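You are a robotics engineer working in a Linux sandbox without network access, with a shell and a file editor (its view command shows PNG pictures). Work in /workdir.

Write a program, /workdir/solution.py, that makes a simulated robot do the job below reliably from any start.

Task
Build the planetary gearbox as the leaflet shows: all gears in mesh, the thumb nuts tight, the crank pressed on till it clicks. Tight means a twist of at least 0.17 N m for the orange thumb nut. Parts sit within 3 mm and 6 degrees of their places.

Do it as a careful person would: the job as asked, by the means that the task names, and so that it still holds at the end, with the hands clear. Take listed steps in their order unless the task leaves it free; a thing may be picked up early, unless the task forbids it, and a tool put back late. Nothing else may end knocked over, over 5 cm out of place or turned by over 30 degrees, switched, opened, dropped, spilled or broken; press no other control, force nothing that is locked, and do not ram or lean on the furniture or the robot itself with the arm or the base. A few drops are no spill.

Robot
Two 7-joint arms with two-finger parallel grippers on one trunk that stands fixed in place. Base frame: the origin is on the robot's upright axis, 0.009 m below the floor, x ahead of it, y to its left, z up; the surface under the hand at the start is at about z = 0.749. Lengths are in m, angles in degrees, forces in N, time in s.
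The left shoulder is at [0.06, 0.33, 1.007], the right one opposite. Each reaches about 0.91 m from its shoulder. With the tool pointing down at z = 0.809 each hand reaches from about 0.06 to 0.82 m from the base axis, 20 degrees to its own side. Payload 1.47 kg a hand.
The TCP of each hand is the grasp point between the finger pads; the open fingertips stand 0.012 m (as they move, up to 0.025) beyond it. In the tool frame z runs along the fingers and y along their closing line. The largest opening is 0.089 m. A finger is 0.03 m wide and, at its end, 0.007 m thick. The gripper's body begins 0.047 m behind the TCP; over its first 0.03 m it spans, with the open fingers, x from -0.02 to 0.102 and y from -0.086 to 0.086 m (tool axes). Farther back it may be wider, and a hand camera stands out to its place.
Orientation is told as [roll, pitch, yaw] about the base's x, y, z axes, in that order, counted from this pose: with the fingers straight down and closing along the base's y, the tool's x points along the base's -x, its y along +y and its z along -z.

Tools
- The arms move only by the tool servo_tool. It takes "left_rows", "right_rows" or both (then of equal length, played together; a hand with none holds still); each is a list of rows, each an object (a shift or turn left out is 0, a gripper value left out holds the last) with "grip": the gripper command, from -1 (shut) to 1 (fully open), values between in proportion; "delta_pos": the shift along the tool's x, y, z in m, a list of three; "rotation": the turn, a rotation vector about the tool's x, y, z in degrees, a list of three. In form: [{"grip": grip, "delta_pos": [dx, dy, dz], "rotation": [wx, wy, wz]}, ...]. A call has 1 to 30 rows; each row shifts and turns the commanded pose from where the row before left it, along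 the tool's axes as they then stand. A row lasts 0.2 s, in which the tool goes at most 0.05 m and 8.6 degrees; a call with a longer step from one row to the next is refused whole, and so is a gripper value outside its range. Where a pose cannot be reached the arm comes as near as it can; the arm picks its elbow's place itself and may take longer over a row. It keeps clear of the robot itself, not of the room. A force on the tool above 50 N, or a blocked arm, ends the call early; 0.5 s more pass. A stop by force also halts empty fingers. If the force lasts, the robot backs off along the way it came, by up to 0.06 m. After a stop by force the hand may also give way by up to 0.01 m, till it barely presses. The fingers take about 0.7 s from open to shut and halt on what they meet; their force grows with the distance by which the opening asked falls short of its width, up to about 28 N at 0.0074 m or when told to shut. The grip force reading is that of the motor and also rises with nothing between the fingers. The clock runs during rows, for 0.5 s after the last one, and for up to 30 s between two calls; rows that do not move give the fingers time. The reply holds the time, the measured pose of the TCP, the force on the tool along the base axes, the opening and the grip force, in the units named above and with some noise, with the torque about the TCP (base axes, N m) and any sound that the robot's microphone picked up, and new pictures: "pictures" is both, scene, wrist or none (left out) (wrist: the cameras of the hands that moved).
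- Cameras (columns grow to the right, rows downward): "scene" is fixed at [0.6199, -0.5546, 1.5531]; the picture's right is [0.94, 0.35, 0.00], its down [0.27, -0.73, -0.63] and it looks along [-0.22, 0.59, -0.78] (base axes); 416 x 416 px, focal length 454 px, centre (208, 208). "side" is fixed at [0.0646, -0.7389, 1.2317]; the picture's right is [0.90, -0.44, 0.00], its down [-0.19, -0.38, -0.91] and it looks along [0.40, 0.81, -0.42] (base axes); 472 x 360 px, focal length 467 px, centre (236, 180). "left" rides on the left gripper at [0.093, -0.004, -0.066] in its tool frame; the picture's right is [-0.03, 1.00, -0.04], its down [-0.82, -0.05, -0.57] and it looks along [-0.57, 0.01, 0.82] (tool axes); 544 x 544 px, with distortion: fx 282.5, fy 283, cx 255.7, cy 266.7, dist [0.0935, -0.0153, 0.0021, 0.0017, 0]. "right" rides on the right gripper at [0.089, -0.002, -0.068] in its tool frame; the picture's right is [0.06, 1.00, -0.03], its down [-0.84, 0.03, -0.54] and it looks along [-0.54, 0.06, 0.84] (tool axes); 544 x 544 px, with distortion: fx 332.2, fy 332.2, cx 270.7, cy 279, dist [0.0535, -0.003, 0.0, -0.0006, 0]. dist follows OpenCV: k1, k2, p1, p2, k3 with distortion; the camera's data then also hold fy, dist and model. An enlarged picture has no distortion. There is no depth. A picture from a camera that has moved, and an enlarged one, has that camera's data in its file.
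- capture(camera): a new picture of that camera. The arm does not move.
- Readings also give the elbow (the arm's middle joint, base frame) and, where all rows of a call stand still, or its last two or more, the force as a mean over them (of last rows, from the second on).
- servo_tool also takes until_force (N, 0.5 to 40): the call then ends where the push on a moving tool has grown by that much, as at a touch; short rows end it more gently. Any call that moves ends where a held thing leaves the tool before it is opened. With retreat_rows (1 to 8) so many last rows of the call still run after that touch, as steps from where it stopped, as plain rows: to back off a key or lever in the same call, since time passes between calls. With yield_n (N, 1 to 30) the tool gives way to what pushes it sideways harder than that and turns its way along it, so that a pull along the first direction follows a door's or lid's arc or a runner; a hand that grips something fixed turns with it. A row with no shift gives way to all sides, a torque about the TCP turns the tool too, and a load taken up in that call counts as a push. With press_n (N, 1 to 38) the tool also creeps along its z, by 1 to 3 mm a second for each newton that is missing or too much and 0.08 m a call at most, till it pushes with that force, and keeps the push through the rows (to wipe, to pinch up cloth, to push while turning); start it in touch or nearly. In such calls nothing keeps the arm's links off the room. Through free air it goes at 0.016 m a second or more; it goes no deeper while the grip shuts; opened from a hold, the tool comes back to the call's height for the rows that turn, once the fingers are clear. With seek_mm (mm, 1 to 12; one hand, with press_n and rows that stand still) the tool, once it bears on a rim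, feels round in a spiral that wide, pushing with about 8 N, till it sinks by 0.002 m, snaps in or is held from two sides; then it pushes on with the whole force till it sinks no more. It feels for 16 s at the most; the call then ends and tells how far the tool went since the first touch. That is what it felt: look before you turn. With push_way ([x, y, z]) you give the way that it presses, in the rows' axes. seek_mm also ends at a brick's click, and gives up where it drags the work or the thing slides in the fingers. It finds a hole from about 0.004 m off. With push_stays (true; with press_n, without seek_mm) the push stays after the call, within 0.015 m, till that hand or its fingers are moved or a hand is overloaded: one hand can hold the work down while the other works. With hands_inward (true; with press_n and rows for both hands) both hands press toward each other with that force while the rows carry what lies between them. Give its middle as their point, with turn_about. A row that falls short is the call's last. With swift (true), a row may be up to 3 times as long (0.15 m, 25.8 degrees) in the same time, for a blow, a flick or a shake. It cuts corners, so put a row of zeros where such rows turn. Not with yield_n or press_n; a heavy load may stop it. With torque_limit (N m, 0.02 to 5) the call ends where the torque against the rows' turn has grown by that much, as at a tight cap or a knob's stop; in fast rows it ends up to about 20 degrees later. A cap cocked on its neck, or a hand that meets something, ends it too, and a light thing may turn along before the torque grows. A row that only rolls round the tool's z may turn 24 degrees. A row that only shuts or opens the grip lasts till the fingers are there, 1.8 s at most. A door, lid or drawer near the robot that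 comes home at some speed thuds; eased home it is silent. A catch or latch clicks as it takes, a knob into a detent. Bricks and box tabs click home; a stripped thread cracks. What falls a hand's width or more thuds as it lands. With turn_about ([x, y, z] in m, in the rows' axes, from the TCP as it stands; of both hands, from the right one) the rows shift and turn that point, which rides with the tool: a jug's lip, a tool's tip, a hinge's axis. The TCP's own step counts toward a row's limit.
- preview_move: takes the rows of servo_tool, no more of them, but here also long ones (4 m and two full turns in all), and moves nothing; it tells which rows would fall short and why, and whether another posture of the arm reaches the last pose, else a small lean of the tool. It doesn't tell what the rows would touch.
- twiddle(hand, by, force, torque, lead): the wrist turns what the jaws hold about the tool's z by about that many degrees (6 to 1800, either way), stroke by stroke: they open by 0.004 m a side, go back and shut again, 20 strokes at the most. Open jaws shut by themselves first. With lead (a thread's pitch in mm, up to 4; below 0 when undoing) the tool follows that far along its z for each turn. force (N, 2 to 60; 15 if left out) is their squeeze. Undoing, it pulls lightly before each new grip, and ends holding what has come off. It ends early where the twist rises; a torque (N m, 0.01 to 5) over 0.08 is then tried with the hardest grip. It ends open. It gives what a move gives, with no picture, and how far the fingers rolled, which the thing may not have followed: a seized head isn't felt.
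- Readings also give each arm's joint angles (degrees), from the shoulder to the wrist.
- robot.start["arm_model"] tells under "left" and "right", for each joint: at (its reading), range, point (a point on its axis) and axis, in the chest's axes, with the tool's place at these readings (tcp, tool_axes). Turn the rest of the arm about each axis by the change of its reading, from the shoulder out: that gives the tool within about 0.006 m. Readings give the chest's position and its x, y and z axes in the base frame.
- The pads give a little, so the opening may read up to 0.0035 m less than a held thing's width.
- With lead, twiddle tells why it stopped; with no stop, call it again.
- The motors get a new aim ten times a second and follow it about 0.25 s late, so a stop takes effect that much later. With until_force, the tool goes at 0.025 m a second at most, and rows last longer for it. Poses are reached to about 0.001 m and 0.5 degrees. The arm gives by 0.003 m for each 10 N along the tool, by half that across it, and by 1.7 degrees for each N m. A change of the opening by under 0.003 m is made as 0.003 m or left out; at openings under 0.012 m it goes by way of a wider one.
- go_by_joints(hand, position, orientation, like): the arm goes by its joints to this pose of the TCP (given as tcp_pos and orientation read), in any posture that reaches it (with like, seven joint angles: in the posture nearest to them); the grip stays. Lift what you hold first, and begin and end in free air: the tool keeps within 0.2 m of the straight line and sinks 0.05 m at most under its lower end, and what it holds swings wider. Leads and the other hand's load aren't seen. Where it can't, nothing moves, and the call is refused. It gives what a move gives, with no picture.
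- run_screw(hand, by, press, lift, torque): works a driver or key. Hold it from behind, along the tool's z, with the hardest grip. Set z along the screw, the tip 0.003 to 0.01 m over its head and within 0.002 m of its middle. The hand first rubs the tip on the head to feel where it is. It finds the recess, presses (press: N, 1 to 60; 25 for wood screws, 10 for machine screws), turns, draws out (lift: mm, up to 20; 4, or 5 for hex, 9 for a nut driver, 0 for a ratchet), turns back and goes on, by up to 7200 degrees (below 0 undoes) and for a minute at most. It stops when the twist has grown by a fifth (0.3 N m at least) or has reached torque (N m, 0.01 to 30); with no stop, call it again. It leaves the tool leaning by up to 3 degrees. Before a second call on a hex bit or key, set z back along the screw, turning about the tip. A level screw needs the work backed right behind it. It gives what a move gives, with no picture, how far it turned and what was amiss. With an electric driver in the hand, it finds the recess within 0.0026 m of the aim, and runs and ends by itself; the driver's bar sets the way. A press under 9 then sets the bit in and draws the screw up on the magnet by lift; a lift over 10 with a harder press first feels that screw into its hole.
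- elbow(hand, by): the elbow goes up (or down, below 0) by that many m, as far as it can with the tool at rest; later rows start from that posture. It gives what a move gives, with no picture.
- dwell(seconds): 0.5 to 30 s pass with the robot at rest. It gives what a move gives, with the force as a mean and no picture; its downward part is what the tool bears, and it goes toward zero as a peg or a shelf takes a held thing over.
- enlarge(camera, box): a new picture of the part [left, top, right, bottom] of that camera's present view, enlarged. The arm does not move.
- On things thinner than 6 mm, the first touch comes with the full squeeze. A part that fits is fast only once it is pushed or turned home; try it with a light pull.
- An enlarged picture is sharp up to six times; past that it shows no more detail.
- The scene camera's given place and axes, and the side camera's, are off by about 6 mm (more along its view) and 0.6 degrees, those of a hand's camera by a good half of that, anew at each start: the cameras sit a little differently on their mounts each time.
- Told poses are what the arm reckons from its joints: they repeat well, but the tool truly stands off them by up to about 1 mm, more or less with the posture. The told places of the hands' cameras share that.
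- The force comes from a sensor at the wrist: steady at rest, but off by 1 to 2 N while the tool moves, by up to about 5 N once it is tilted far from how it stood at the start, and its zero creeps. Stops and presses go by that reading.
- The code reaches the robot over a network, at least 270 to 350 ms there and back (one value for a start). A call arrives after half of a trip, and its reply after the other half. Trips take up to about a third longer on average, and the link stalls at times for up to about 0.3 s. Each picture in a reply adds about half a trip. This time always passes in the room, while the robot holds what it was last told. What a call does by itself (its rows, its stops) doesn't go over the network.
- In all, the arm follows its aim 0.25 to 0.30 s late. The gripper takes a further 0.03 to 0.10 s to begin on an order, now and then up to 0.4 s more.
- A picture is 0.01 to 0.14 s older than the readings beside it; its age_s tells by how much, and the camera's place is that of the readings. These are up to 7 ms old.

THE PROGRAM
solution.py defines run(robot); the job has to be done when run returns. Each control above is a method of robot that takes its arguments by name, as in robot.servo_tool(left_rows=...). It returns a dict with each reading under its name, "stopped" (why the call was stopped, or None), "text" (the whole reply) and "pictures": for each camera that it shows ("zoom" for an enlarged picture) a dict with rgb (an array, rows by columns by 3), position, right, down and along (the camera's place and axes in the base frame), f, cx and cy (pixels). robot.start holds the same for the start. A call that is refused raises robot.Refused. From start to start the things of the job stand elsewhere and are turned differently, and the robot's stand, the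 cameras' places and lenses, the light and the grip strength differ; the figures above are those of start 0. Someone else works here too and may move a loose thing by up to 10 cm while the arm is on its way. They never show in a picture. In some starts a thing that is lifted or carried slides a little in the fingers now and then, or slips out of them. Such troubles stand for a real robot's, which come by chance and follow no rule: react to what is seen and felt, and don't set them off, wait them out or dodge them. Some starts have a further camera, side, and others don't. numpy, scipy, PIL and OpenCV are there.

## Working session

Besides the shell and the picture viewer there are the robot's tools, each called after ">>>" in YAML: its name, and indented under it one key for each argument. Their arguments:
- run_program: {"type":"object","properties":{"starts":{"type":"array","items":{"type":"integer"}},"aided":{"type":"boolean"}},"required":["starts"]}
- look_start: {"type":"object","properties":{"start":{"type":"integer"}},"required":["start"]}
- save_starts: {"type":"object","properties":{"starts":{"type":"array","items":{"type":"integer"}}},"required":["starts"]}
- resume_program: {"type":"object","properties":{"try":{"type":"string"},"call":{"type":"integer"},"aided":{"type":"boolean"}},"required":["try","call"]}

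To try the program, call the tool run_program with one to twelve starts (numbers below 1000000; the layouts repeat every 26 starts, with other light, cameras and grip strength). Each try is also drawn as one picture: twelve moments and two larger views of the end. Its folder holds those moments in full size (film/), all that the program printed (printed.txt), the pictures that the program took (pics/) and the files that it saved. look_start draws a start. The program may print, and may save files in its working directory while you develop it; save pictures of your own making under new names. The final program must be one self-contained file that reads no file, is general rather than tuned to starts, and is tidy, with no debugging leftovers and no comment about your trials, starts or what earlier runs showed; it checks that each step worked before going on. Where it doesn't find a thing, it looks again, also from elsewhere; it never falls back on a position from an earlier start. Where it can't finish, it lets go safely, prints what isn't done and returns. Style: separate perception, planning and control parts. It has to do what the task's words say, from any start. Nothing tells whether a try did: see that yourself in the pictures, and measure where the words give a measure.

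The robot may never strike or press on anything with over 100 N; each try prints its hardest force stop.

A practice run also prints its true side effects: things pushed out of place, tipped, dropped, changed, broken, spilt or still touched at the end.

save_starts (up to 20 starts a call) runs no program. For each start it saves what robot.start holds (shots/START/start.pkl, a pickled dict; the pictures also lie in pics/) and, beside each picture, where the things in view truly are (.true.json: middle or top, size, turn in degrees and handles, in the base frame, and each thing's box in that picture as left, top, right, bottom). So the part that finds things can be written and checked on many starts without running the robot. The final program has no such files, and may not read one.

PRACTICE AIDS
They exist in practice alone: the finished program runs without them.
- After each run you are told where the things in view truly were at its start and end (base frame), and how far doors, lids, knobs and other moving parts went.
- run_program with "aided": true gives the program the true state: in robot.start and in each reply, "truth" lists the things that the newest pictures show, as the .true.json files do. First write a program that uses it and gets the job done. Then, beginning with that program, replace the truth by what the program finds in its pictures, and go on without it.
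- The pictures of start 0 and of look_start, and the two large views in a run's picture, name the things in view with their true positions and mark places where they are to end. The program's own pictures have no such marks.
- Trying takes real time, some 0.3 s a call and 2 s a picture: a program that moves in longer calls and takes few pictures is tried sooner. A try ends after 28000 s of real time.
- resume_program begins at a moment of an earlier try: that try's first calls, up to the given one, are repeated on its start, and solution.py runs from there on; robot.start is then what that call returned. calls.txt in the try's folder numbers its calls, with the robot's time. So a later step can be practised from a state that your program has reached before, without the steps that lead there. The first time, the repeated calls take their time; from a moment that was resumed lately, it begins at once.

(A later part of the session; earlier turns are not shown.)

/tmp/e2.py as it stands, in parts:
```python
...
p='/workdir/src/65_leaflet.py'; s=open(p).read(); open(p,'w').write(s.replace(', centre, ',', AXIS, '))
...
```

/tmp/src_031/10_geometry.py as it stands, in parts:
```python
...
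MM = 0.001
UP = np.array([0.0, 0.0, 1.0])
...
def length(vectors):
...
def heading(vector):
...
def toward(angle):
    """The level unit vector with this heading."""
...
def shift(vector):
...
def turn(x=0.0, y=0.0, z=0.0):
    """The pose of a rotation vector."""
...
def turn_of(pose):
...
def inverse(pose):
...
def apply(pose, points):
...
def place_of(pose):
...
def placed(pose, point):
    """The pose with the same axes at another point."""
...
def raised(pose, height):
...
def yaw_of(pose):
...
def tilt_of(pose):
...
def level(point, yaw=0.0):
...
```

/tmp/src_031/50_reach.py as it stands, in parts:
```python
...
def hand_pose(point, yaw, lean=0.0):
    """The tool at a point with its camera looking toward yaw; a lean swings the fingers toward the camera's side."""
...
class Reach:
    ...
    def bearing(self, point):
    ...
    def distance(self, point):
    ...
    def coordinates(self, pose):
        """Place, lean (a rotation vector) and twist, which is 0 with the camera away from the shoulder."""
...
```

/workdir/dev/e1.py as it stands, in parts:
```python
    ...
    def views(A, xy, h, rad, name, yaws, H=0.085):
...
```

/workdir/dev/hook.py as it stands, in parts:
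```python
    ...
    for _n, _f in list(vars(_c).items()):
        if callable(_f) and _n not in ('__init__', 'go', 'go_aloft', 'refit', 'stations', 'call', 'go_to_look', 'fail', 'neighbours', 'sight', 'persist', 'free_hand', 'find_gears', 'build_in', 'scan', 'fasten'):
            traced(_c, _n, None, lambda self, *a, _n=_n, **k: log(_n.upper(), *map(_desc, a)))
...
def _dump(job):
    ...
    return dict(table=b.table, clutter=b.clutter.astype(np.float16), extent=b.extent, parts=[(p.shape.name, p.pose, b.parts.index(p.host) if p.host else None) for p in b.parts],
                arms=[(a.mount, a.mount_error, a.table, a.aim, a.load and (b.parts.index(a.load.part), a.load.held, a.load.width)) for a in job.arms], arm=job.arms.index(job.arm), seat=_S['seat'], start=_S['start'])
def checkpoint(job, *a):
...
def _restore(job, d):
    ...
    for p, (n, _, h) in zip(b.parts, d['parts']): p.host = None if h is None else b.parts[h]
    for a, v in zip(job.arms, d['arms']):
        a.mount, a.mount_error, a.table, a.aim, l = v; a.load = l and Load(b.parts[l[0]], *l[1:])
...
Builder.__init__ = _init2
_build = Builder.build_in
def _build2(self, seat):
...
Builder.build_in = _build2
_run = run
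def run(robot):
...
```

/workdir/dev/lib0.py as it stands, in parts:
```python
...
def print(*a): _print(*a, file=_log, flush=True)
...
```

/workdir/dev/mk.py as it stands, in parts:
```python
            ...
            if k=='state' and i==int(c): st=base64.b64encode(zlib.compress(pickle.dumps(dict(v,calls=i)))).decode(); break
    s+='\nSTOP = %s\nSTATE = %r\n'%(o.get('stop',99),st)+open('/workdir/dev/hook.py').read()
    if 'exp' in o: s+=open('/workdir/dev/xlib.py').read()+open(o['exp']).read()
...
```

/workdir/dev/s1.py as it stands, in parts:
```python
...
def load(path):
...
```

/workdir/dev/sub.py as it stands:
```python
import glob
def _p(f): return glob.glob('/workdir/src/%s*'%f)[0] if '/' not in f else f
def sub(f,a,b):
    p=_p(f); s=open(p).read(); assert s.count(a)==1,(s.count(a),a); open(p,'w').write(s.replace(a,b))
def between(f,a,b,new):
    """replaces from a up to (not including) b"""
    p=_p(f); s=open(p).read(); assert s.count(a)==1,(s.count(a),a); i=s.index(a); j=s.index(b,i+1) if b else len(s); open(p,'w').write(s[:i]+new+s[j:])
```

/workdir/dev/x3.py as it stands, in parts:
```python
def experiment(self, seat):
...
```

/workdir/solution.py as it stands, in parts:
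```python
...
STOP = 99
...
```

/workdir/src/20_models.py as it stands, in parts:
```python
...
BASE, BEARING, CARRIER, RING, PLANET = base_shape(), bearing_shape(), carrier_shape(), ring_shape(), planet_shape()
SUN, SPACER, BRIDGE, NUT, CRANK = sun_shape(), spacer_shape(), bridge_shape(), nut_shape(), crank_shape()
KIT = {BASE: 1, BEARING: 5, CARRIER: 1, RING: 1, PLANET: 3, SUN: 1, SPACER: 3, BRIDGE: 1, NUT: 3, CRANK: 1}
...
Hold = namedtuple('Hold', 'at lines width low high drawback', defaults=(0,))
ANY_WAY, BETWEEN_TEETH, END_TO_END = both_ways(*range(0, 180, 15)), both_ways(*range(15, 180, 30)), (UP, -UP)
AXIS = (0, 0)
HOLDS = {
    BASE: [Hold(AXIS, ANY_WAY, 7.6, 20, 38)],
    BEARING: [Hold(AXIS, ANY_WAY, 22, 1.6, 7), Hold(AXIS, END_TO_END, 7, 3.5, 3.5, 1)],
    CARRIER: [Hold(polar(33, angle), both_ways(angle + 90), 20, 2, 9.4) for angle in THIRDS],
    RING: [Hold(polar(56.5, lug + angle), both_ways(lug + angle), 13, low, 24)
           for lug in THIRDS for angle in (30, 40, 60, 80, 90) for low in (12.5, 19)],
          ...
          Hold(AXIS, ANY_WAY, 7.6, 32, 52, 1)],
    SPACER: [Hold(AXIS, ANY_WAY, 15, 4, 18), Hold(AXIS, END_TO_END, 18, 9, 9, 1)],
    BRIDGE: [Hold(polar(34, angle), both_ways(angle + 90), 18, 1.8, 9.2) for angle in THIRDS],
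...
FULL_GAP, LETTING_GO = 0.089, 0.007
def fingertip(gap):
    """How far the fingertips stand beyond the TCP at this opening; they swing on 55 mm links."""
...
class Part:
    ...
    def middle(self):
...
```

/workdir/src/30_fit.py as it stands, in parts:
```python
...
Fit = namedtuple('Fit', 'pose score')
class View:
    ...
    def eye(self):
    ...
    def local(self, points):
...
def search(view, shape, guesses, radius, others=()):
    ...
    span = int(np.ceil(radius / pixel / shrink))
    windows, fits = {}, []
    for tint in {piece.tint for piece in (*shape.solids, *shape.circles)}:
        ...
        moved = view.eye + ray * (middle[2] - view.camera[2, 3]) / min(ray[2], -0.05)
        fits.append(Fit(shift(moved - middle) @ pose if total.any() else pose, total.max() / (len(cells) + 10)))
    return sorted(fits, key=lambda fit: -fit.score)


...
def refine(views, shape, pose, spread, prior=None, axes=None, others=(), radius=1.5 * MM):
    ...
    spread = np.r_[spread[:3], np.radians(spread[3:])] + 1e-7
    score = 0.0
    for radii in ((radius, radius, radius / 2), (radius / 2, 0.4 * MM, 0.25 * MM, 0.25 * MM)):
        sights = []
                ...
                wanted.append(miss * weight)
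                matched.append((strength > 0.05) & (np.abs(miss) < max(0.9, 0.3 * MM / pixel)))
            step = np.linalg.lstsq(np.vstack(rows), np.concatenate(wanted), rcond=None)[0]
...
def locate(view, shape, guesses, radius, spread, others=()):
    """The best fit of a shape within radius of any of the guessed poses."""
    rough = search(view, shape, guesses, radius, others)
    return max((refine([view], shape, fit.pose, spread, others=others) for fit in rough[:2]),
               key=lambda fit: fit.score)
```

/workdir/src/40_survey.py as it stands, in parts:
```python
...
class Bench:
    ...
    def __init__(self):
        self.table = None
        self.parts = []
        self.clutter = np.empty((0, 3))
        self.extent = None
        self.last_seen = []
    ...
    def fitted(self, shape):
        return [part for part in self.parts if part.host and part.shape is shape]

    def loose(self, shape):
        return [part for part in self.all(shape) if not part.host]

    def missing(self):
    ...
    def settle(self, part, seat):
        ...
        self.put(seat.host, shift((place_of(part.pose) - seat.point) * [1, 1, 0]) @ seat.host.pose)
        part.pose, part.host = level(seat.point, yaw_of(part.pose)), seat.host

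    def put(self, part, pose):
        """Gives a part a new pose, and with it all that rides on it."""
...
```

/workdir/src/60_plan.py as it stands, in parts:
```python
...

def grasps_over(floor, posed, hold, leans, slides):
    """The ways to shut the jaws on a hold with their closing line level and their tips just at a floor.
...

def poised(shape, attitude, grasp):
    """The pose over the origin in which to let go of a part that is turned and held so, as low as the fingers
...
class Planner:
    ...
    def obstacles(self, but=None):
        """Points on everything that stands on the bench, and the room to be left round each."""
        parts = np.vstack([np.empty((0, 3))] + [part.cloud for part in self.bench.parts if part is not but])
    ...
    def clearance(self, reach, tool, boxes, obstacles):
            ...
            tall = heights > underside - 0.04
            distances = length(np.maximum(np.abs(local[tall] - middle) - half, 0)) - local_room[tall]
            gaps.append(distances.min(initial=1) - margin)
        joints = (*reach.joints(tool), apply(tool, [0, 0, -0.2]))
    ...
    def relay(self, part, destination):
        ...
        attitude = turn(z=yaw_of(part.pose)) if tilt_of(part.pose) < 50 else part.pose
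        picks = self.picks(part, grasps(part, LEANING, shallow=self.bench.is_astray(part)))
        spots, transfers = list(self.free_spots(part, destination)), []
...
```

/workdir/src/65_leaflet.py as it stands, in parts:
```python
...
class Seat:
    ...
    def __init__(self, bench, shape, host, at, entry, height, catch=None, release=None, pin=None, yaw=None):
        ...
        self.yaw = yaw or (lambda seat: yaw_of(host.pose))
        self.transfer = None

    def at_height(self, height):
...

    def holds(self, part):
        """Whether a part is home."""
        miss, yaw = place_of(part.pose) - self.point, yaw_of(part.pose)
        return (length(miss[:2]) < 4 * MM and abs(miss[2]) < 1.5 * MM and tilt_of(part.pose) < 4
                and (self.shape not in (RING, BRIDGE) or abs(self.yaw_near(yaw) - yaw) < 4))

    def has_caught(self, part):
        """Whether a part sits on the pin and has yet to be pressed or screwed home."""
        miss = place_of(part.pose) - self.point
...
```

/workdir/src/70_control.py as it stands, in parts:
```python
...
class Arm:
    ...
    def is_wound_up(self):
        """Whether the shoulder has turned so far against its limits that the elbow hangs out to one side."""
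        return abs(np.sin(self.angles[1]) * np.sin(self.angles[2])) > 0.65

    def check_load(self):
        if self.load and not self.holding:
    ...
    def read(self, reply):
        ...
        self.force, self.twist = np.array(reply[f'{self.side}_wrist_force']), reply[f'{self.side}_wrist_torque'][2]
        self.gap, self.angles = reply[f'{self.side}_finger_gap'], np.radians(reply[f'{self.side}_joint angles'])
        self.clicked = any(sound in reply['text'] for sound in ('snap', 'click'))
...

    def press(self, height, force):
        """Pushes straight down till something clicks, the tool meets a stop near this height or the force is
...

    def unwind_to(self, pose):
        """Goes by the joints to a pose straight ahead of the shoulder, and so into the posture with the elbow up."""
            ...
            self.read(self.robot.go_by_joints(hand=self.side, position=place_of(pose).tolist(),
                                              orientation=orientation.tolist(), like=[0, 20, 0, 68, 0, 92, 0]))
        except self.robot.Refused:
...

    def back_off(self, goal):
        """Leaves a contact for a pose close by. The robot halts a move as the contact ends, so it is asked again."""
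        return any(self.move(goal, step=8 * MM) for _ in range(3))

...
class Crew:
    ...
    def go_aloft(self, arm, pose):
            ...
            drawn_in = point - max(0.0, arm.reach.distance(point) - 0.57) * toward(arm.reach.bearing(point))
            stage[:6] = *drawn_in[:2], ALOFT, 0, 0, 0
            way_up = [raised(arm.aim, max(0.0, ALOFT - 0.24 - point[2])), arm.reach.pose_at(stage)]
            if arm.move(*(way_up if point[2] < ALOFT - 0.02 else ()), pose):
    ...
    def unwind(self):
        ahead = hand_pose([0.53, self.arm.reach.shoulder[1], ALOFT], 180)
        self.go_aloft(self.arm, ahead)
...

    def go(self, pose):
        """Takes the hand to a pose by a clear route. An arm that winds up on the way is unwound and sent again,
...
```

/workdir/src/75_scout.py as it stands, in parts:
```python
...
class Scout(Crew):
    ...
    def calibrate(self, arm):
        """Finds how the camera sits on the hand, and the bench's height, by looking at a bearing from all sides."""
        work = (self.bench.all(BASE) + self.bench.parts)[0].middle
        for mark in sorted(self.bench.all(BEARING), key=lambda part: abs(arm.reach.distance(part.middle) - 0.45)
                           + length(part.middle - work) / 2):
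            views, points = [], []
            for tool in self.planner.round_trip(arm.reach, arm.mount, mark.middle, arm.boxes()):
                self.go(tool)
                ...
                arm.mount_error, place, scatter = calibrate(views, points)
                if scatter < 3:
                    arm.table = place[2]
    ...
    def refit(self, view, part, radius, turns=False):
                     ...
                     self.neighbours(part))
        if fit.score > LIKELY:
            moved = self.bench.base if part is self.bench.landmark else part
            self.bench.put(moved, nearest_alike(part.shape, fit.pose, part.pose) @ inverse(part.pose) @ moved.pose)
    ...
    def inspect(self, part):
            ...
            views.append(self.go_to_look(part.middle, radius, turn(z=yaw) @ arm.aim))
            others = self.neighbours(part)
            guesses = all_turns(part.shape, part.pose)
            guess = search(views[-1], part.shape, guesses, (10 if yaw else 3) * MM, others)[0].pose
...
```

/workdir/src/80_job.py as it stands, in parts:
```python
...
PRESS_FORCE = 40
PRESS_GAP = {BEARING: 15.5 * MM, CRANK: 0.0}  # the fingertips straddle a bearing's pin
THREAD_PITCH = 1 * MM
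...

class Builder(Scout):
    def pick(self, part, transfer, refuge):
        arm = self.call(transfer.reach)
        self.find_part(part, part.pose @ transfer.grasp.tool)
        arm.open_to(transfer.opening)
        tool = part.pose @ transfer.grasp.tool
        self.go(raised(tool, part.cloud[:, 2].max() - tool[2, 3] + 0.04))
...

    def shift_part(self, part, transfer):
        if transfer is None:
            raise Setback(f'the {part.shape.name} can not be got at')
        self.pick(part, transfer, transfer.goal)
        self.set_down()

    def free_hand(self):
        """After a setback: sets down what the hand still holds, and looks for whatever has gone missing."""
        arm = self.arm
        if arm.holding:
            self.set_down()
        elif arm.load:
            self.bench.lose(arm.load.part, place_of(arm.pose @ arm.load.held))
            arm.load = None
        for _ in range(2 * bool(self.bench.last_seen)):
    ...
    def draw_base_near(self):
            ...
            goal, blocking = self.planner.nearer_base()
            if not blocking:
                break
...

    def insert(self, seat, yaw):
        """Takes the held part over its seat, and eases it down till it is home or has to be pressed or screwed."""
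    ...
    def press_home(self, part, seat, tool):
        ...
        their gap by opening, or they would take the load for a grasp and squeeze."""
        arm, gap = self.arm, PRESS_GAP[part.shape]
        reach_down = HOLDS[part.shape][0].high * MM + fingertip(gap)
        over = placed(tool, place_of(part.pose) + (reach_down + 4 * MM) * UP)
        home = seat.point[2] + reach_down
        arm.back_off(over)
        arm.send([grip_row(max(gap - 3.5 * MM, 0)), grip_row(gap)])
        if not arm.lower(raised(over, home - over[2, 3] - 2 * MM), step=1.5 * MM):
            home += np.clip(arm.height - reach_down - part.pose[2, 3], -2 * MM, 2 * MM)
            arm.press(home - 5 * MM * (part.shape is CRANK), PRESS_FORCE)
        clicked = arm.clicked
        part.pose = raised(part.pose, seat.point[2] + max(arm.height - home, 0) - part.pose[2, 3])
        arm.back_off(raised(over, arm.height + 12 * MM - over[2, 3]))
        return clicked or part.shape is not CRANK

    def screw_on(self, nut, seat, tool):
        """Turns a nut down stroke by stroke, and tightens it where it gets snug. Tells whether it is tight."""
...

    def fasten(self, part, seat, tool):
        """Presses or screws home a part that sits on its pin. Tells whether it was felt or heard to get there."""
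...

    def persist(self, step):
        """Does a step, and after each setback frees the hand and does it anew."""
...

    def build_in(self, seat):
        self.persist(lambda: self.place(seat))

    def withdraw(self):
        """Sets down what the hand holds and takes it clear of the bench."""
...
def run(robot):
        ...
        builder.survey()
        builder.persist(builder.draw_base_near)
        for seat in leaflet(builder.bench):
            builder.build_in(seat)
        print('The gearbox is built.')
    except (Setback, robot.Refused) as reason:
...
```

View /workdir/v/a.png

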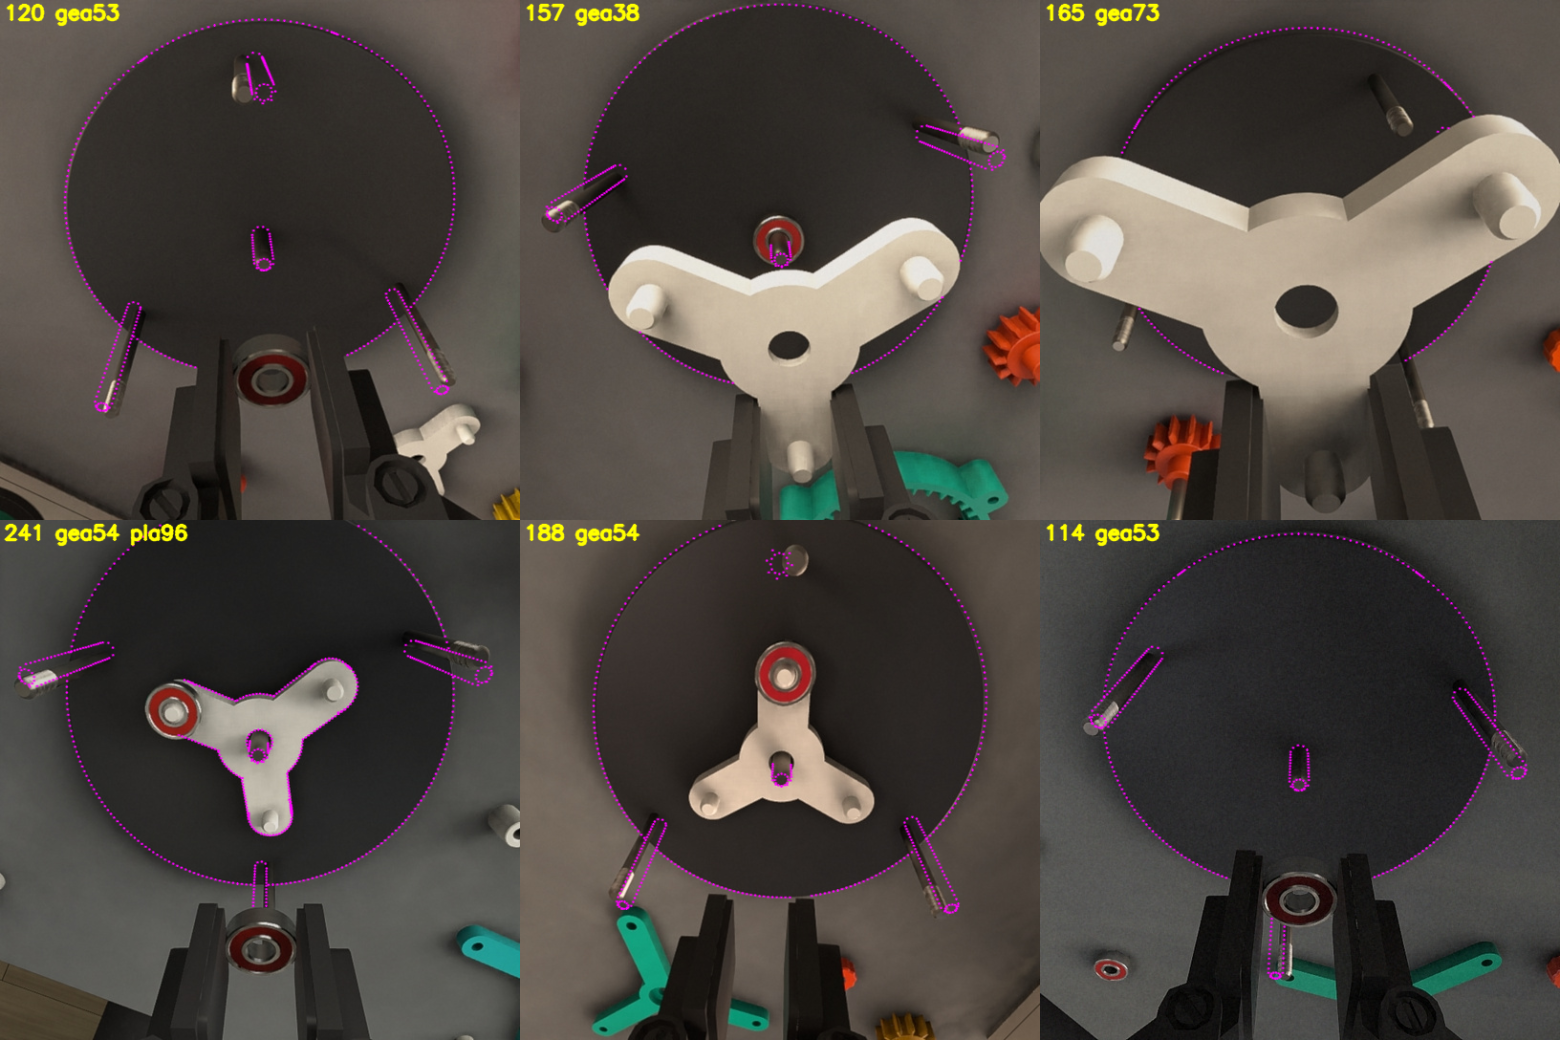

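```bash
cd /workdir && cp -r src src_034 && python3 - <<'E'
exec(open('/workdir/dev/sub.py').read())
# perception
sub('30',"""total.max() / (len(cells) + 10)))
    return sorted(fits, key=lambda fit: -fit.score)""","""total.max() - 0.2 * len(cells)))
        longest = max(longest, len(cells))
    return sorted((Fit(pose, evidence / longest) for pose, evidence in fits), key=lambda fit: -fit.score)""")
sub('30',"windows, fits = {}, []","windows, fits, longest = {}, [], 10")
sub('30',"(np.abs(miss) < max(0.9, 0.3 * MM / pixel)))","(np.abs(miss) * pixel < max(0.9 * pixel, leeway)))")
sub('30',"    score = 0.0\n","    score, leeway = 0.0, max(0.3 * MM, shape.radius / 130)\n")
between('30',"    rough = search(view, shape, guesses, radius, others)\n",None,'''    pairs = [(rough, refine([view], shape, rough.pose, spread, others=others))
             for rough in search(view, shape, guesses, radius, others)[:2]]
    return max(pairs, key=lambda pair: 3 * pair[0].score + pair[1].score)[1]


''')
# planning
sub('20',"SPACER: [Hold(AXIS, ANY_WAY, 15, 4, 18), Hold","SPACER: [Hold(AXIS, ANY_WAY, 15, 4, 18), Hold(AXIS, ANY_WAY, 15, 8, 18), Hold")
sub('60',"""            distances = length(np.maximum(np.abs(local[tall] - middle) - half, 0)) - local_room[tall]
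            gaps.append(distances.min(initial=1) - margin)""","""            spare = length(np.maximum(np.abs(local[tall] - middle) - half, 0)) - local_room[tall]
            gaps.append(np.maximum(spare, (spare + 0.7 * local_room[tall]) / 3).min(initial=1) - margin)""")
sub('60','and the room to be left round each."""','and the room to be left round each if that can be done."""')
E
python3 - <<'E'
import pickle
s=pickle.load(open('/workdir/shots/0/start.pkl','rb')); print(s['arm_model']['right']['range'],s['arm_model']['left']['range'])
E
python3 dev/c3.py | cut -c1-100; cat dev/g3.py | head -30; cat dev/g4.py | head -30; dev/J 034_15 660 706 | head -30; grep CHECKPOINT runs/034_start15/log.txt | tail -1;  grep CHECKPOINT runs/034_start4/log.txt | head -6
```

```text
[[-175.0, 175.0], [-116.0, 118.0], [-175.0, 175.0], [-3.0, 181.0], [-175.0, 175.0], [-95.0, 178.0], [-175.0, 175.0]] [[-175.0, 175.0], [-116.0, 118.0], [-175.0, 175.0], [-3.0, 181.0], [-175.0, 175.0], [-95.0, 178.0], [-175.0, 175.0]]
4 120 108.5 108:0.46>108.5:0.88 | 105:0.36>105.0:0.67 | 112:0.34>111.4:0.62 | 115:0.30>114.1:0.70 | 
4 157 105.0 108:0.40>108.7:0.78 | 105:0.32>105.5:0.66 | 112:0.32>111.3:0.68 | 115:0.31>114.8:0.67 | 
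4 159 105.0 112:0.17>111.5:0.94 | 102:0.17>100.9:0.93 | 98:0.16>101.0:0.94 | 115:0.16>113.5:0.89 | 1
4 161 105.0 2:0.20>0.7:0.79 | 118:0.19>117.1:0.82 | 5:0.19>4.0:0.68 | 105:0.19>105.4:0.64 | 115:0.19
4 163 105.0 108:0.31>106.8:0.75 | 105:0.28>105.1:0.73 | 112:0.28>111.7:0.63 | 115:0.26>115.0:0.44 | 
4 165 71.7 108:0.34>107.8:0.86 | 105:0.29>105.3:0.69 | 112:0.28>111.6:0.53 | 102:0.25>102.1:0.52 | 1
12 241 80.8 81:0.39>80.6:0.81 | 84:0.35>83.8:0.68 | 77:0.35>77.3:0.70 | 87:0.31>87.3:0.63 | 74:0.29>
12 134 80.4 80:0.48>80.6:0.92 | 77:0.38>77.0:0.68 | 84:0.38>83.4:0.61 | 74:0.32>74.2:0.59 | 87:0.30>
12 192 80.6 81:0.35>80.6:0.78 | 84:0.29>83.8:0.44 | 77:0.29>77.2:0.62 | 87:0.27>87.6:0.55 | 74:0.26>
14 188 108.1 108:0.51>108.3:0.77 | 111:0.34>111.4:0.73 | 105:0.34>104.8:0.46 | 115:0.33>114.1:0.49 |
14 115 109.1 109:0.43>109.0:0.72 | 106:0.40>106.2:0.59 | 112:0.33>112.9:0.74 | 102:0.30>102.9:0.65 |
17 114 3.6 4:0.38>3.5:0.84 | 0:0.33>0.5:0.83 | 7:0.33>6.5:0.76 | 117:0.30>117.4:0.79 | 17:0.29>17.6:
13 7 0.0 0:0.39>119.3:0.54 | 117:0.37>117.3:0.49 | 3:0.34>3.3:0.50 | 113:0.32>113.4:0.52 | 7:0.27>6.
13 19 0.0 0:0.37>119.4:0.49 | 117:0.35>116.6:0.47 | 3:0.33>4.3:0.48 | 113:0.31>114.4:0.43 | 7:0.30>5
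13 58 0.0 3:0.34>3.3:0.65 | 0:0.33>0.1:0.73 | 7:0.33>6.7:0.64 | 117:0.31>116.6:0.60 | 10:0.29>9.6:0.
exec(open('/workdir/dev/st.py').read())
def test(run,ids,shape,call=None):
    V,F,S=load_run(run); b=bench_from(S[max(c for c in S if c<ids[0])]); views=[mkview(V[i]) for i in ids]
    lm=b.landmark; known=[p for p in b.parts if p.host or p is b.base]
    f=locate(views[0],lm.shape,all_turns(lm.shape,lm.pose),15*MM,resting(.1*MM),[p for p in known if p is not lm]); b.put(b.base,nearest_alike(lm.shape,f.pose,lm.pose)@inverse(lm.pose)@b.base.pose)
    for p in b.fitted(CARRIER):
        f=locate(views[0],p.shape,all_turns(p.shape,p.pose),2.5*MM,resting(.1*MM),[q for q in known if q is not p]); b.put(p,nearest_alike(p.shape,f.pose,p.pose))
    ims=[]
    for pt in likely_places(views,shape,known,b.base):
        t=time.time(); g=all_attitudes(shape,pt); f=fit_freely(views,shape,g,known)
        print(run,len(g),(pt-place_of(b.base.pose))*1e3,(apply(f.pose,shape.middle)-place_of(b.base.pose))*1e3,'t%.0f s%.2f'%(tilt_of(f.pose),f.score),'%.0fs'%(time.time()-t))
        ims.append((f.score,[draw(v,[(shape,f.pose)],'%.2f'%f.score,known) for v in views]))
    return max(ims,key=lambda x:x[0])[1]
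if __name__=='__main__':
    mont(test('030_start3',[281,283,286],PLANET)+test('027_start3',[183,185,188],BEARING),3,400)
exec(open('/workdir/dev/st.py').read())
V,F,S=load_run('030_start3'); b=bench_from(S[271]); views=[mkview(V[i]) for i in (281,283,286)]; pl=Planner(b,RS)
known=b.near(b.base.middle,.2); pt=next(likely_places(views,PLANET,known,b.base)); f=fit_freely(views,PLANET,all_attitudes(PLANET,pt),known); p=Part(PLANET,f.pose); print(b.add(p),f.score,b.is_astray(p))
t=time.time(); g=list(grasps(p,LEANING,shallow=True)); print(len(g),time.time()-t); pk=pl.picks(p,g); print(len(pk),time.time()-t,[round(x.cost,1) for x in pk[:10]])
tr=pl.handier(p,b.base.middle); print(time.time()-t)
print(tr.cost,tr.grasp.width,tr.goal.round(2),(p.pose@tr.grasp.tool).round(2),tr.grasp.tool.round(3))
660 r 2 [ 660 -279 59] [ -0 0 -162] J 18 38 -15 94 12 50 -20
664 r 21 [ 604 -304 53] [ 0 0 -42] J -1 28 4 111 -2 41 -134
667 r 27 [ 577 -271 104] [ -0 0 137] J 30 20 -25 115 12 47 41
670 r 3 [ 602 -301 60] [ 0 -10 137 ] J 19 34 -21 100 22 58 30
674 r 14 [ 586 -300 56] [ -0 57 -177] J -36 48 44 145 13 -62 -35
677 r 4 [ 561 -302 43] [ -0 56 -177] J -36 50 42 148 10 -67 -34
678 r 16 [ 600 -263 109] [-0 -0 89] J -11 61 47 56 139 -77 -62
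681 r 2 [ 593 -317 69] [ 0 -0 94] J -20 61 47 65 137 -70 -69
685 r 10 [490 -24 137] [ 0 0 93 ] J 14 56 49 62 140 -78 -36
692 r 2 [491 -22 113] [-0 -0 93] J 14 57 49 64 139 -74 -35
693 r 2 [491 -22 113] [-0 -0 93] J 14 57 49 64 139 -74 -35
700 r 4 [491 -22 119] [ 0 0 93] J 14 57 49 64 139 -75 -35
702 r 3 [492 20 169] [ 0 0 93] OOR: row 3 (row 3: joint 6 at its end (1 is at the shoulder); short by 0 m and 0 degrees) J 31 69 51 26 133 -94 -43
703 r 20 [491 20 180] [-0 -0 93] OOR: row 2 (row 2: joint 6 at its end (1 is at the shoulder); short by 0 m and 0 degrees) J 31 69 53 24 132 -95 -43
704 r 20 [491 19 194 ] [-1 -0 94] OOR: row 2 (row 2: joint 6 at its end (1 is at the shoulder); short by 0 m and 1 degrees) J 32 68 51 23 133 -96 -44
705 r 19 [490 19 201] [-1 -0 94] OOR: row 2 (row 2: joint 6 at its end (1 is at the shoulder); short by 0 m and 1 degrees) J 32 67 51 24 133 -96 -44
705 SETBACK an arm stopped on its way up
656/1176 CHECKPOINT 656 seat 18 wall 2421
110/165 CHECKPOINT 110 seat 0 wall 151
147/224 CHECKPOINT 147 seat 1 wall 214
175/271 CHECKPOINT 175 seat 2 wall 266
205/317 CHECKPOINT 205 seat 3 wall 318
331/497 CHECKPOINT 331 seat 4 wall 510
373/556 CHECKPOINT 373 seat 5 wall 582
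```

```bash
cd /workdir && W=150 dev/L 034_8 555 600 "fit \[[0-9]+,"; python3 dev/show.py 034_start8 559-561 570-572 581-583
```

```text
561 fit [559, 561] bearing (598.3 -64.8 60.4 y15.7 t4.8) d [0. -0.7 -2.1] dy0.0 s0.90
572 fit [570, 572] bearing (597.8 -65.2 59.7 y17.6 t7.3) d [0.2 -0.4 -0.8] dy-0.0 s0.90
583 fit [581, 583] bearing (598.1 -65.4 59.6 y22.7 t8.4) d [0.5 0.3 -0.5] dy0.0 s0.90
594 fit [592, 594] bearing (598.3 -65.1 60.3 y76.9 t9.5) d [-0.2 -0.5 0.2] dy-0.0 s0.88
```

View /workdir/v/a.png

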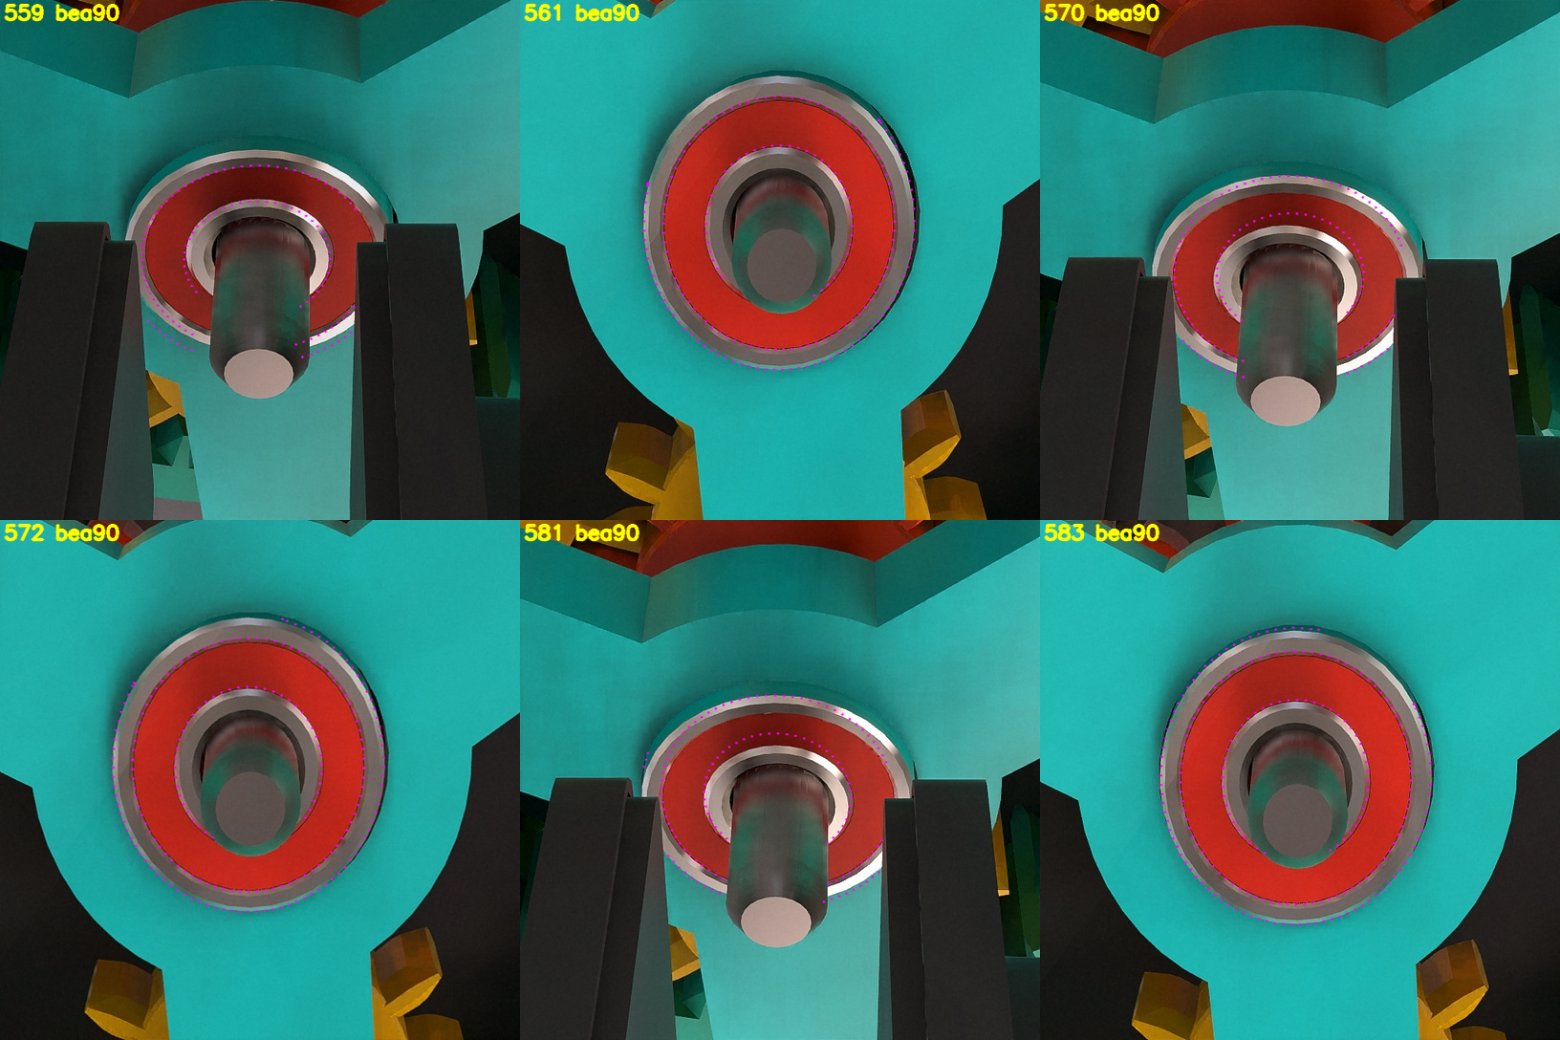

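```bash
cd /workdir && python3 - <<'E'
exec(open('/workdir/dev/sub.py').read())
# bench
sub('40',"        self.parts = []\n","        self.parts = []\n        self.built = []\n")
sub('40',"return [part for part in self.parts if part.host and part.shape is shape]","return [part for part in self.built if part.shape is shape]")
sub('40',"""        part.pose, part.host = level(seat.point, yaw_of(part.pose)), seat.host
""","""        part.pose, part.host = level(seat.point, yaw_of(part.pose)), seat.host
        self.built.append(part)
""")
sub('40',"""    def loose(self, shape):
        return [part for part in self.all(shape) if not part.host]
""","""    def loose(self, shape=None):
        return [part for part in self.parts if not part.host and part.shape is not BASE and shape in (None, part.shape)]
""")
# grasps
between('60',"def grasps_over(","def poised(",'''def grasps_over(floor, posed, hold, leans, thorough):
    """The ways to shut the jaws on a hold with their closing line level and their tips just at a floor.
    posed is the part's pose above the plane from which the floor is counted."""
    contacts = apply(posed, [np.r_[hold.at, z] * MM for z in np.linspace(hold.low, hold.high, 8)])
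    tip, lines = fingertip(hold.width * MM), np.array(hold.lines) @ posed[:3, :3].T
    off_centre = thorough or tilt_of(posed) > 1
    for yaw, lean in itertools.product(heading(lines[np.abs(lines[:, 2]) < 0.135]) - 90, leans):
        axes, found = hand_pose(0, yaw, lean), []
        for slide in range(-16, 17, 4 if thorough else 2) if lean or off_centre else (0,):
            point = contacts.mean(axis=0) + slide * MM * toward(yaw)
            point[2] = floor + 15 * MM * abs(axes[2, 0])
            tool = placed(axes, point - tip * axes[:3, 2])
            local = apply(inverse(tool), contacts)
            bite = np.minimum(15 * MM - np.abs(local[:, 0]), tip - local[:, 2]).max()
            if bite > 2.5 * MM:
                cost = hold.drawback + 4 * MM / bite + abs(lean) / 50
                found.append(Grasp(inverse(posed) @ tool, hold.width * MM, cost))
        yield from sorted(found, key=lambda grasp: grasp.cost)[:None if off_centre else 1]


def grasps(part, leans, to_fit=False, thorough=False):
    """The ways to take a part: square to it unless it is much tilted, and square to the bench unless it is level.
    The pads go as low as they may; a thorough list also has the grasps that are shallow or off their middle."""
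    tilt, on_floor = tilt_of(part.pose), shift(-np.r_[part.middle[:2], part.bottom]) @ part.pose
    for hold, short in itertools.product(HOLDS[part.shape], (0, 2.5, 6, 10, 15, 20) if thorough else (0,)):
        if tilt < 50 and not (to_fit and hold.drawback):
            yield from grasps_over((hold.low + short) * MM, np.eye(4), hold, leans, thorough)
        if tilt > 8 and not to_fit:
            yield from grasps_over((1.6 + short) * MM, on_floor, hold, leans, thorough)


''')
sub('60',"picks = self.picks(part, grasps(part, LEANING, shallow=self.bench.is_astray(part)))","picks = self.picks(part, grasps(part, LEANING)) or self.picks(part, grasps(part, LEANING, thorough=True))")
# seat
sub('65',"        self.transfer = None\n","        self.transfer, self.checks = None, 0\n")
between('65',"    def holds(","    def has_caught(",'''    def holds(self, part):
        """Whether a part is home. What is asked of it eases toward the job's limits as it is worked on again."""
        miss, yaw, eased = place_of(part.pose) - self.point, yaw_of(part.pose), min(self.checks, 3)
        return (length(miss[:2]) < 4 * MM and -3 * MM < miss[2] < (1 + 0.4 * eased) * MM
                and tilt_of(part.pose) < 3 + eased
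                and (self.shape not in (RING, BRIDGE) or abs(self.yaw_near(yaw) - yaw) < 4))

''')
open('/workdir/src/65_leaflet.py','a').write('''def next_seat(bench):
    """The first seat that is not filled, or None if the gearbox is built."""
    return next(itertools.islice(leaflet(bench), len(bench.built), None), None)


''')
# control
between('70','''        """Whether the shoulder has turned so far''',"    def check_load",'''        """Whether the upper arm or the wrist has rolled far round. The arm then reaches less and is less true."""
        return abs(self.angles[2]) > 55 or abs(self.angles[4]) > 100

''')
sub('70',"np.radians(reply[f'{self.side}_joint angles'])","reply[f'{self.side}_joint angles']")
sub('70',"like=[0, 20, 0, 68, 0, 92, 0]","like=[0, 20, 0, 85, 0, 35, 0]")
sub('70',"""            stage[:6] = *drawn_in[:2], ALOFT, 0, 0, 0
""","""            stage[:6] = *drawn_in[:2], ALOFT, *arm.reach.coordinates(pose)[3:6]
""")
between('70',"        ahead = hand_pose([0.53","    def go(self",'''        ahead = hand_pose([0.66, self.arm.reach.shoulder[1], ALOFT], 180, 40)
        self.go_aloft(self.arm, ahead)
        self.arm.unwind_to(shift([0.09, 0, 0.03]) @ ahead)

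''')
# scout
between('75',"        work = (self.bench.all(BASE)","            views, points = [], []",'''        work = (self.bench.all(BASE) + self.bench.parts)[0].middle
        marks = sorted(self.bench.all(BEARING),
                       key=lambda part: abs(arm.reach.distance(part.middle) - 0.52) + length(part.middle - work) / 3)
        for mark, tolerance in zip(itertools.cycle(marks), (1.3, 1.5, 1.8, 2.2, 3, 3)):
''')
sub('75',"if scatter < 3:","if scatter < tolerance:")
between('75',"            others = self.neighbours(part)\n            guesses","            if fit.score > LIKELY:\n                part.pose = nearest",'''            others, fits = self.neighbours(part), []
            for rise in (0, -2 * MM, 2 * MM):
                guesses = all_turns(part.shape, level(place_of(part.pose) + rise * UP, yaw_of(part.pose)))
                guess = search(views[-1], part.shape, guesses, (10 if yaw else 4) * MM, others)[0].pose
                fits.append(refine(views[-2:], part.shape, guess, resting(0.01, 3), others=others, radius=2 * MM))
            fit = max(fits, key=lambda fit: fit.score)
''')
# job
sub('80',"BEARING: 15.5 * MM","BEARING: 11.5 * MM")
sub('80',"class Builder(Scout):\n","""class Builder(Scout):
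    def __init__(self, robot):
        super().__init__(robot)
        self.seat = None

""")
between('80',"    def shift_part(","    def free_hand(",'''    def shift_part(self, part, transfer):
        self.pick(part, transfer, transfer.goal)
        self.set_down()

    def shift_any(self, parts):
        """Sets the first of the parts that can be got at down where it is handier. Tells whether there was one."""
        for part in parts:
            transfer = self.planner.handier(part, self.seat.point)
            if transfer:
                self.shift_part(part, transfer)
                return True
        return False

''')
between('80',"            if not blocking:","    def insert(",'''            if not self.shift_any(blocking):
                break
        transfer = goal is not None and not blocking and self.planner.fitting(self.bench.base, [goal])
        if transfer:
            self.shift_part(self.bench.base, transfer)

    def take_out(self, strays):
        """Takes a fallen part out of the gearbox; where it can't be got at, the last part built in has to go first."""
        built = self.bench.built
        if not self.shift_any(strays):
            if not built or built[-1].shape in (BEARING, NUT):
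                raise Setback(f'the {strays[0].shape.name} can not be got out of the gearbox')
            built.pop().host = None
            self.seat = next_seat(self.bench)

    def fetch(self, seat):
        """Picks up a part for a seat, after standing it upright, bringing it nearer or making room round it where
        that is needed."""
        bench, planner = self.bench, self.planner
        for _ in range(5):
            parts = sorted(bench.loose(seat.shape), key=lambda part: length(part.middle - seat.point))
            plans = [(part, transfer) for part in parts if (transfer := planner.fitting(part, seat.goals()))]
            if plans:
                part, transfer = min(plans, key=lambda plan: plan[1].cost - 0.3 * (plan[1].reach is self.arm.reach))
                self.pick(part, transfer, part.pose)
                return part, transfer
            beside = [other for part in parts for other in bench.near(part.middle, part.shape.radius + 0.02, part)]
            if not self.shift_any(parts + [other for other in beside if other in bench.loose()]):
                break
        raise Setback(f'no {seat.shape.name} can be got at')

''')
between('80',"        arm, gap = self.arm, PRESS_GAP","    def screw_on",'''        arm, gap = self.arm, PRESS_GAP[part.shape]
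        reach_down = HOLDS[part.shape][0].high * MM + fingertip(gap)
        touching = placed(tool, place_of(part.pose) + reach_down * UP)
        over = raised(touching, max(self.bench.table + seat.entry + fingertip(gap) - touching[2, 3], 0) + 4 * MM)
        home = seat.point[2] + reach_down
        arm.back_off(over)
        arm.send([grip_row(max(gap - 4 * MM, 0)), grip_row(gap)])
        if not arm.lower(raised(over, home - over[2, 3] - 3 * MM), step=1.5 * MM):
            arm.press(PRESS_FORCE)
            seat.is_fast |= arm.clicked or part.shape is not CRANK
        part.pose = raised(part.pose, seat.point[2] + max(arm.height - home, 0) - part.pose[2, 3])
        arm.back_off(raised(over, arm.height + 12 * MM - over[2, 3]), gap=gap + 4 * MM)

''')
between('80',"    def fasten(","    def persist(",'''    def fasten(self, part, seat, resumed):
        """Presses or screws home a part that sits on its pin, and notes whether it was felt or heard to get there."""
        yaw, grasp = yaw_of(nearest_alike(part.shape, part.pose, seat.transfer.goal)), seat.transfer.grasp
        tool = level(place_of(part.pose), yaw) @ grasp.tool
        if resumed:
            self.call(seat.transfer.reach).open_to(grasp.width + LETTING_GO)
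            self.go(raised(tool, 0.035))
        if part.shape is NUT:
            seat.is_fast = self.screw_on(part, seat, tool)
            part.pose = self.arm.pose @ inverse(grasp.tool)
        else:
            self.press_home(part, seat, tool)

    def place(self, seat, part):
        """One attempt to fill a seat, or to finish with the part that an earlier attempt has left in it."""
        resumed = part is not None
        if not resumed:
            part, seat.transfer = self.fetch(seat)
            seat.is_fast = seat.catch == seat.height
            self.insert(seat, yaw_of(seat.transfer.goal))
        if seat.catch > seat.height:
            self.fasten(part, seat, resumed)
        self.inspect(part)
        seat.checks += 1
        if part.shape is NUT or not seat.holds(part):
            self.find_gears()
        if not (seat.is_fast and seat.holds(part)):
            raise Setback(f'the {part.shape.name} is not home')
        self.bench.settle(part, seat)
        self.seat = next_seat(self.bench)

    def advance(self):
        """Fills the next seat, unless something has to be taken out of the gearbox first."""
        bench, seat = self.bench, self.seat
        if not bench.loose(seat.shape):
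            self.search()
        occupant = seat.occupant() if seat.transfer else None
        strays = [part for part in bench.loose() if part is not occupant and bench.is_astray(part)]
        if strays:
            self.take_out(sorted(strays, key=lambda part: -part.bottom))
        else:
            self.place(seat, occupant)

''')
sub('65',"self.transfer, self.checks = None, 0","self.transfer, self.is_fast, self.checks = None, False, 0")
between('80',"    def build_in(","    def withdraw(",'''    def build(self):
        self.seat = next_seat(self.bench)
        self.persist(self.draw_base_near)
        for _ in range(4 * sum(KIT.values())):
            self.persist(self.advance)
            if self.seat is None:
                return
        raise Setback('parts keep falling into the gearbox')

''')
between('80',"        builder.persist(builder.draw_base_near)","        print('The gearbox is built","        builder.build()\n")
between('70',"    def press(self","    def unwind_to",'''    def press(self, force):
        """Pushes straight down till something clicks or the force is reached. Under load the arm would swing away
        from its shoulder and tilt, so each step aims against that."""
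        start, inward, sunk = self.aim, -toward(self.reach.bearing(place_of(self.pose))), 0.0
        for _ in range(25):
            before, step = self.height, min(4 * MM, (force + 3 - self.force[2]) * 0.4 * MM)
            aside = 0.4 * max(step - sunk - 1 * MM, 0) * inward
            aside += 0.15 * MM * self.force + 0.5 * (place_of(start) - place_of(self.pose))
            righted = turn(*0.7 * turn_of(start @ inverse(self.pose))) @ self.aim
            went = self.follow([placed(righted, place_of(self.aim) + np.r_[aside[:2], -step])])
            sunk = before - self.height
            if not went or self.clicked or self.force[2] > force:
                return

''')
sub('70',"def back_off(self, goal):","def back_off(self, goal, **options):")
sub('70',"self.move(goal, step=8 * MM)","self.move(goal, step=8 * MM, **options)")
# hook
h='/workdir/dev/hook.py'
between(h,"_build = Builder.build_in","_run = run",'''_persist = Builder.persist
def _persist2(self, step):
    if step.__name__ in ('advance',):
        _S['seat'] = len(self.bench.built); checkpoint(self)
        if _S['seat'] >= STOP: raise SystemExit
        if 'experiment' in globals(): experiment(self)
    return _persist(self, step)
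Builder.persist = _persist2
''')
sub(h,"'build_in', 'scan'","'advance', 'scan'")
sub(h,"arm=job.arms.index(job.arm),","arm=job.arms.index(job.arm), built=[b.parts.index(p) for p in b.built],")
sub(h,"    for a, v in zip(job.arms, d['arms']):","""    order = lambda p: (p.pose[2, 3] > b.table + .058, [BEARING, CARRIER, None, RING, PLANET, SUN, SPACER, BRIDGE, NUT, CRANK].index(None if p.host.shape is CARRIER else p.shape), b.parts.index(p.host))
    b.built = [b.parts[i] for i in d['built']] if 'built' in d else sorted((p for p in b.parts if p.host), key=order)
    for a, v in zip(job.arms, d['arms']):""")
E
grep -n "def bench_from" -A8 dev/tools.py; python3 dev/mk.py from=034_start4:110 stop=5
```

```text
15:def bench_from(d):
16-    by={s.name:s for s in KIT}; b=Bench(); b.table,b.clutter,b.extent=d['table'],d['clutter'].astype(float),d['extent']; b.parts=[Part(by[n],p) for n,p,h in d['parts']]
17-    for p,(n,_,h) in zip(b.parts,d['parts']): p.host=None if h is None else b.parts[h]
18-    return b
```

>>> resume_program:
  try: "034_start4"
  call: 110

```text
start 4: the program ran to its end; ended at 405 s after 149 calls; force stops 0; side effects: none; picture: runs/036_start4/film.png
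truly, at the start (base frame, m): gearbox base middle [0.423, -0.065, 0.781], turned -101.0 degrees; red bearing middle [0.571, 0.125, 0.747], turned -105.0 degrees; red bearing middle [0.474, -0.225, 0.747], turned -174.0 degrees; red bearing middle [0.31, -0.119, 0.747], turned -66.0 degrees; red bearing middle [0.577, -0.186, 0.747], turned -87.0 degrees; red bearing middle [0.526, -0.239, 0.747], turned -134.0 degrees; planet carrier middle [0.48, 0.109, 0.752], turned -55.0 degrees; ring gear middle [0.323, 0.129, 0.755], turned -101.0 degrees; planet gear middle [0.528, -0.378, 0.756], turned 102.0 degrees; planet gear middle [0.46, 0.223, 0.756], turned -79.0 degrees; planet gear middle [0.66, 0.232, 0.756], turned -42.0 degrees; sun gear middle [0.284, -0.024, 0.771], turned 24.0 degrees; three-armed bridge middle [0.441, -0.324, 0.748], turned -69.0 degrees; white spacer middle [0.348, 0.262, 0.752], turned 25.0 degrees; white spacer middle [0.693, -0.357, 0.752], turned 125.0 degrees; white spacer middle [0.249, -0.165, 0.752], turned 134.0 degrees
truly, at the end (base frame, m): gearbox base middle [0.423, -0.064, 0.781], turned -101.0 degrees; red bearing middle [0.423, -0.064, 0.761], turned -99.0 degrees; red bearing middle [0.458, -0.07, 0.77], turned 180.0 degrees; red bearing middle [0.41, -0.031, 0.771], turned 8.0 degrees; red bearing middle [0.577, -0.186, 0.747], turned -87.0 degrees; red bearing middle [0.4, -0.092, 0.771], turned -97.0 degrees; planet carrier middle [0.431, -0.066, 0.767], turned -9.0 degrees; ring gear middle [0.323, 0.129, 0.755], turned -101.0 degrees; planet gear middle [0.528, -0.378, 0.756], turned 102.0 degrees; planet gear middle [0.46, 0.223, 0.756], turned -79.0 degrees; planet gear middle [0.66, 0.232, 0.756], turned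 -42.0 degrees; sun gear middle [0.284, -0.024, 0.771], turned 24.0 degrees; three-armed bridge middle [0.441, -0.324, 0.748], turned -69.0 degrees; white spacer middle [0.348, 0.262, 0.752], turned 25.0 degrees; white spacer middle [0.693, -0.357, 0.752], turned 125.0 degrees; white spacer middle [0.249, -0.165, 0.752], turned 134.0 degrees
```

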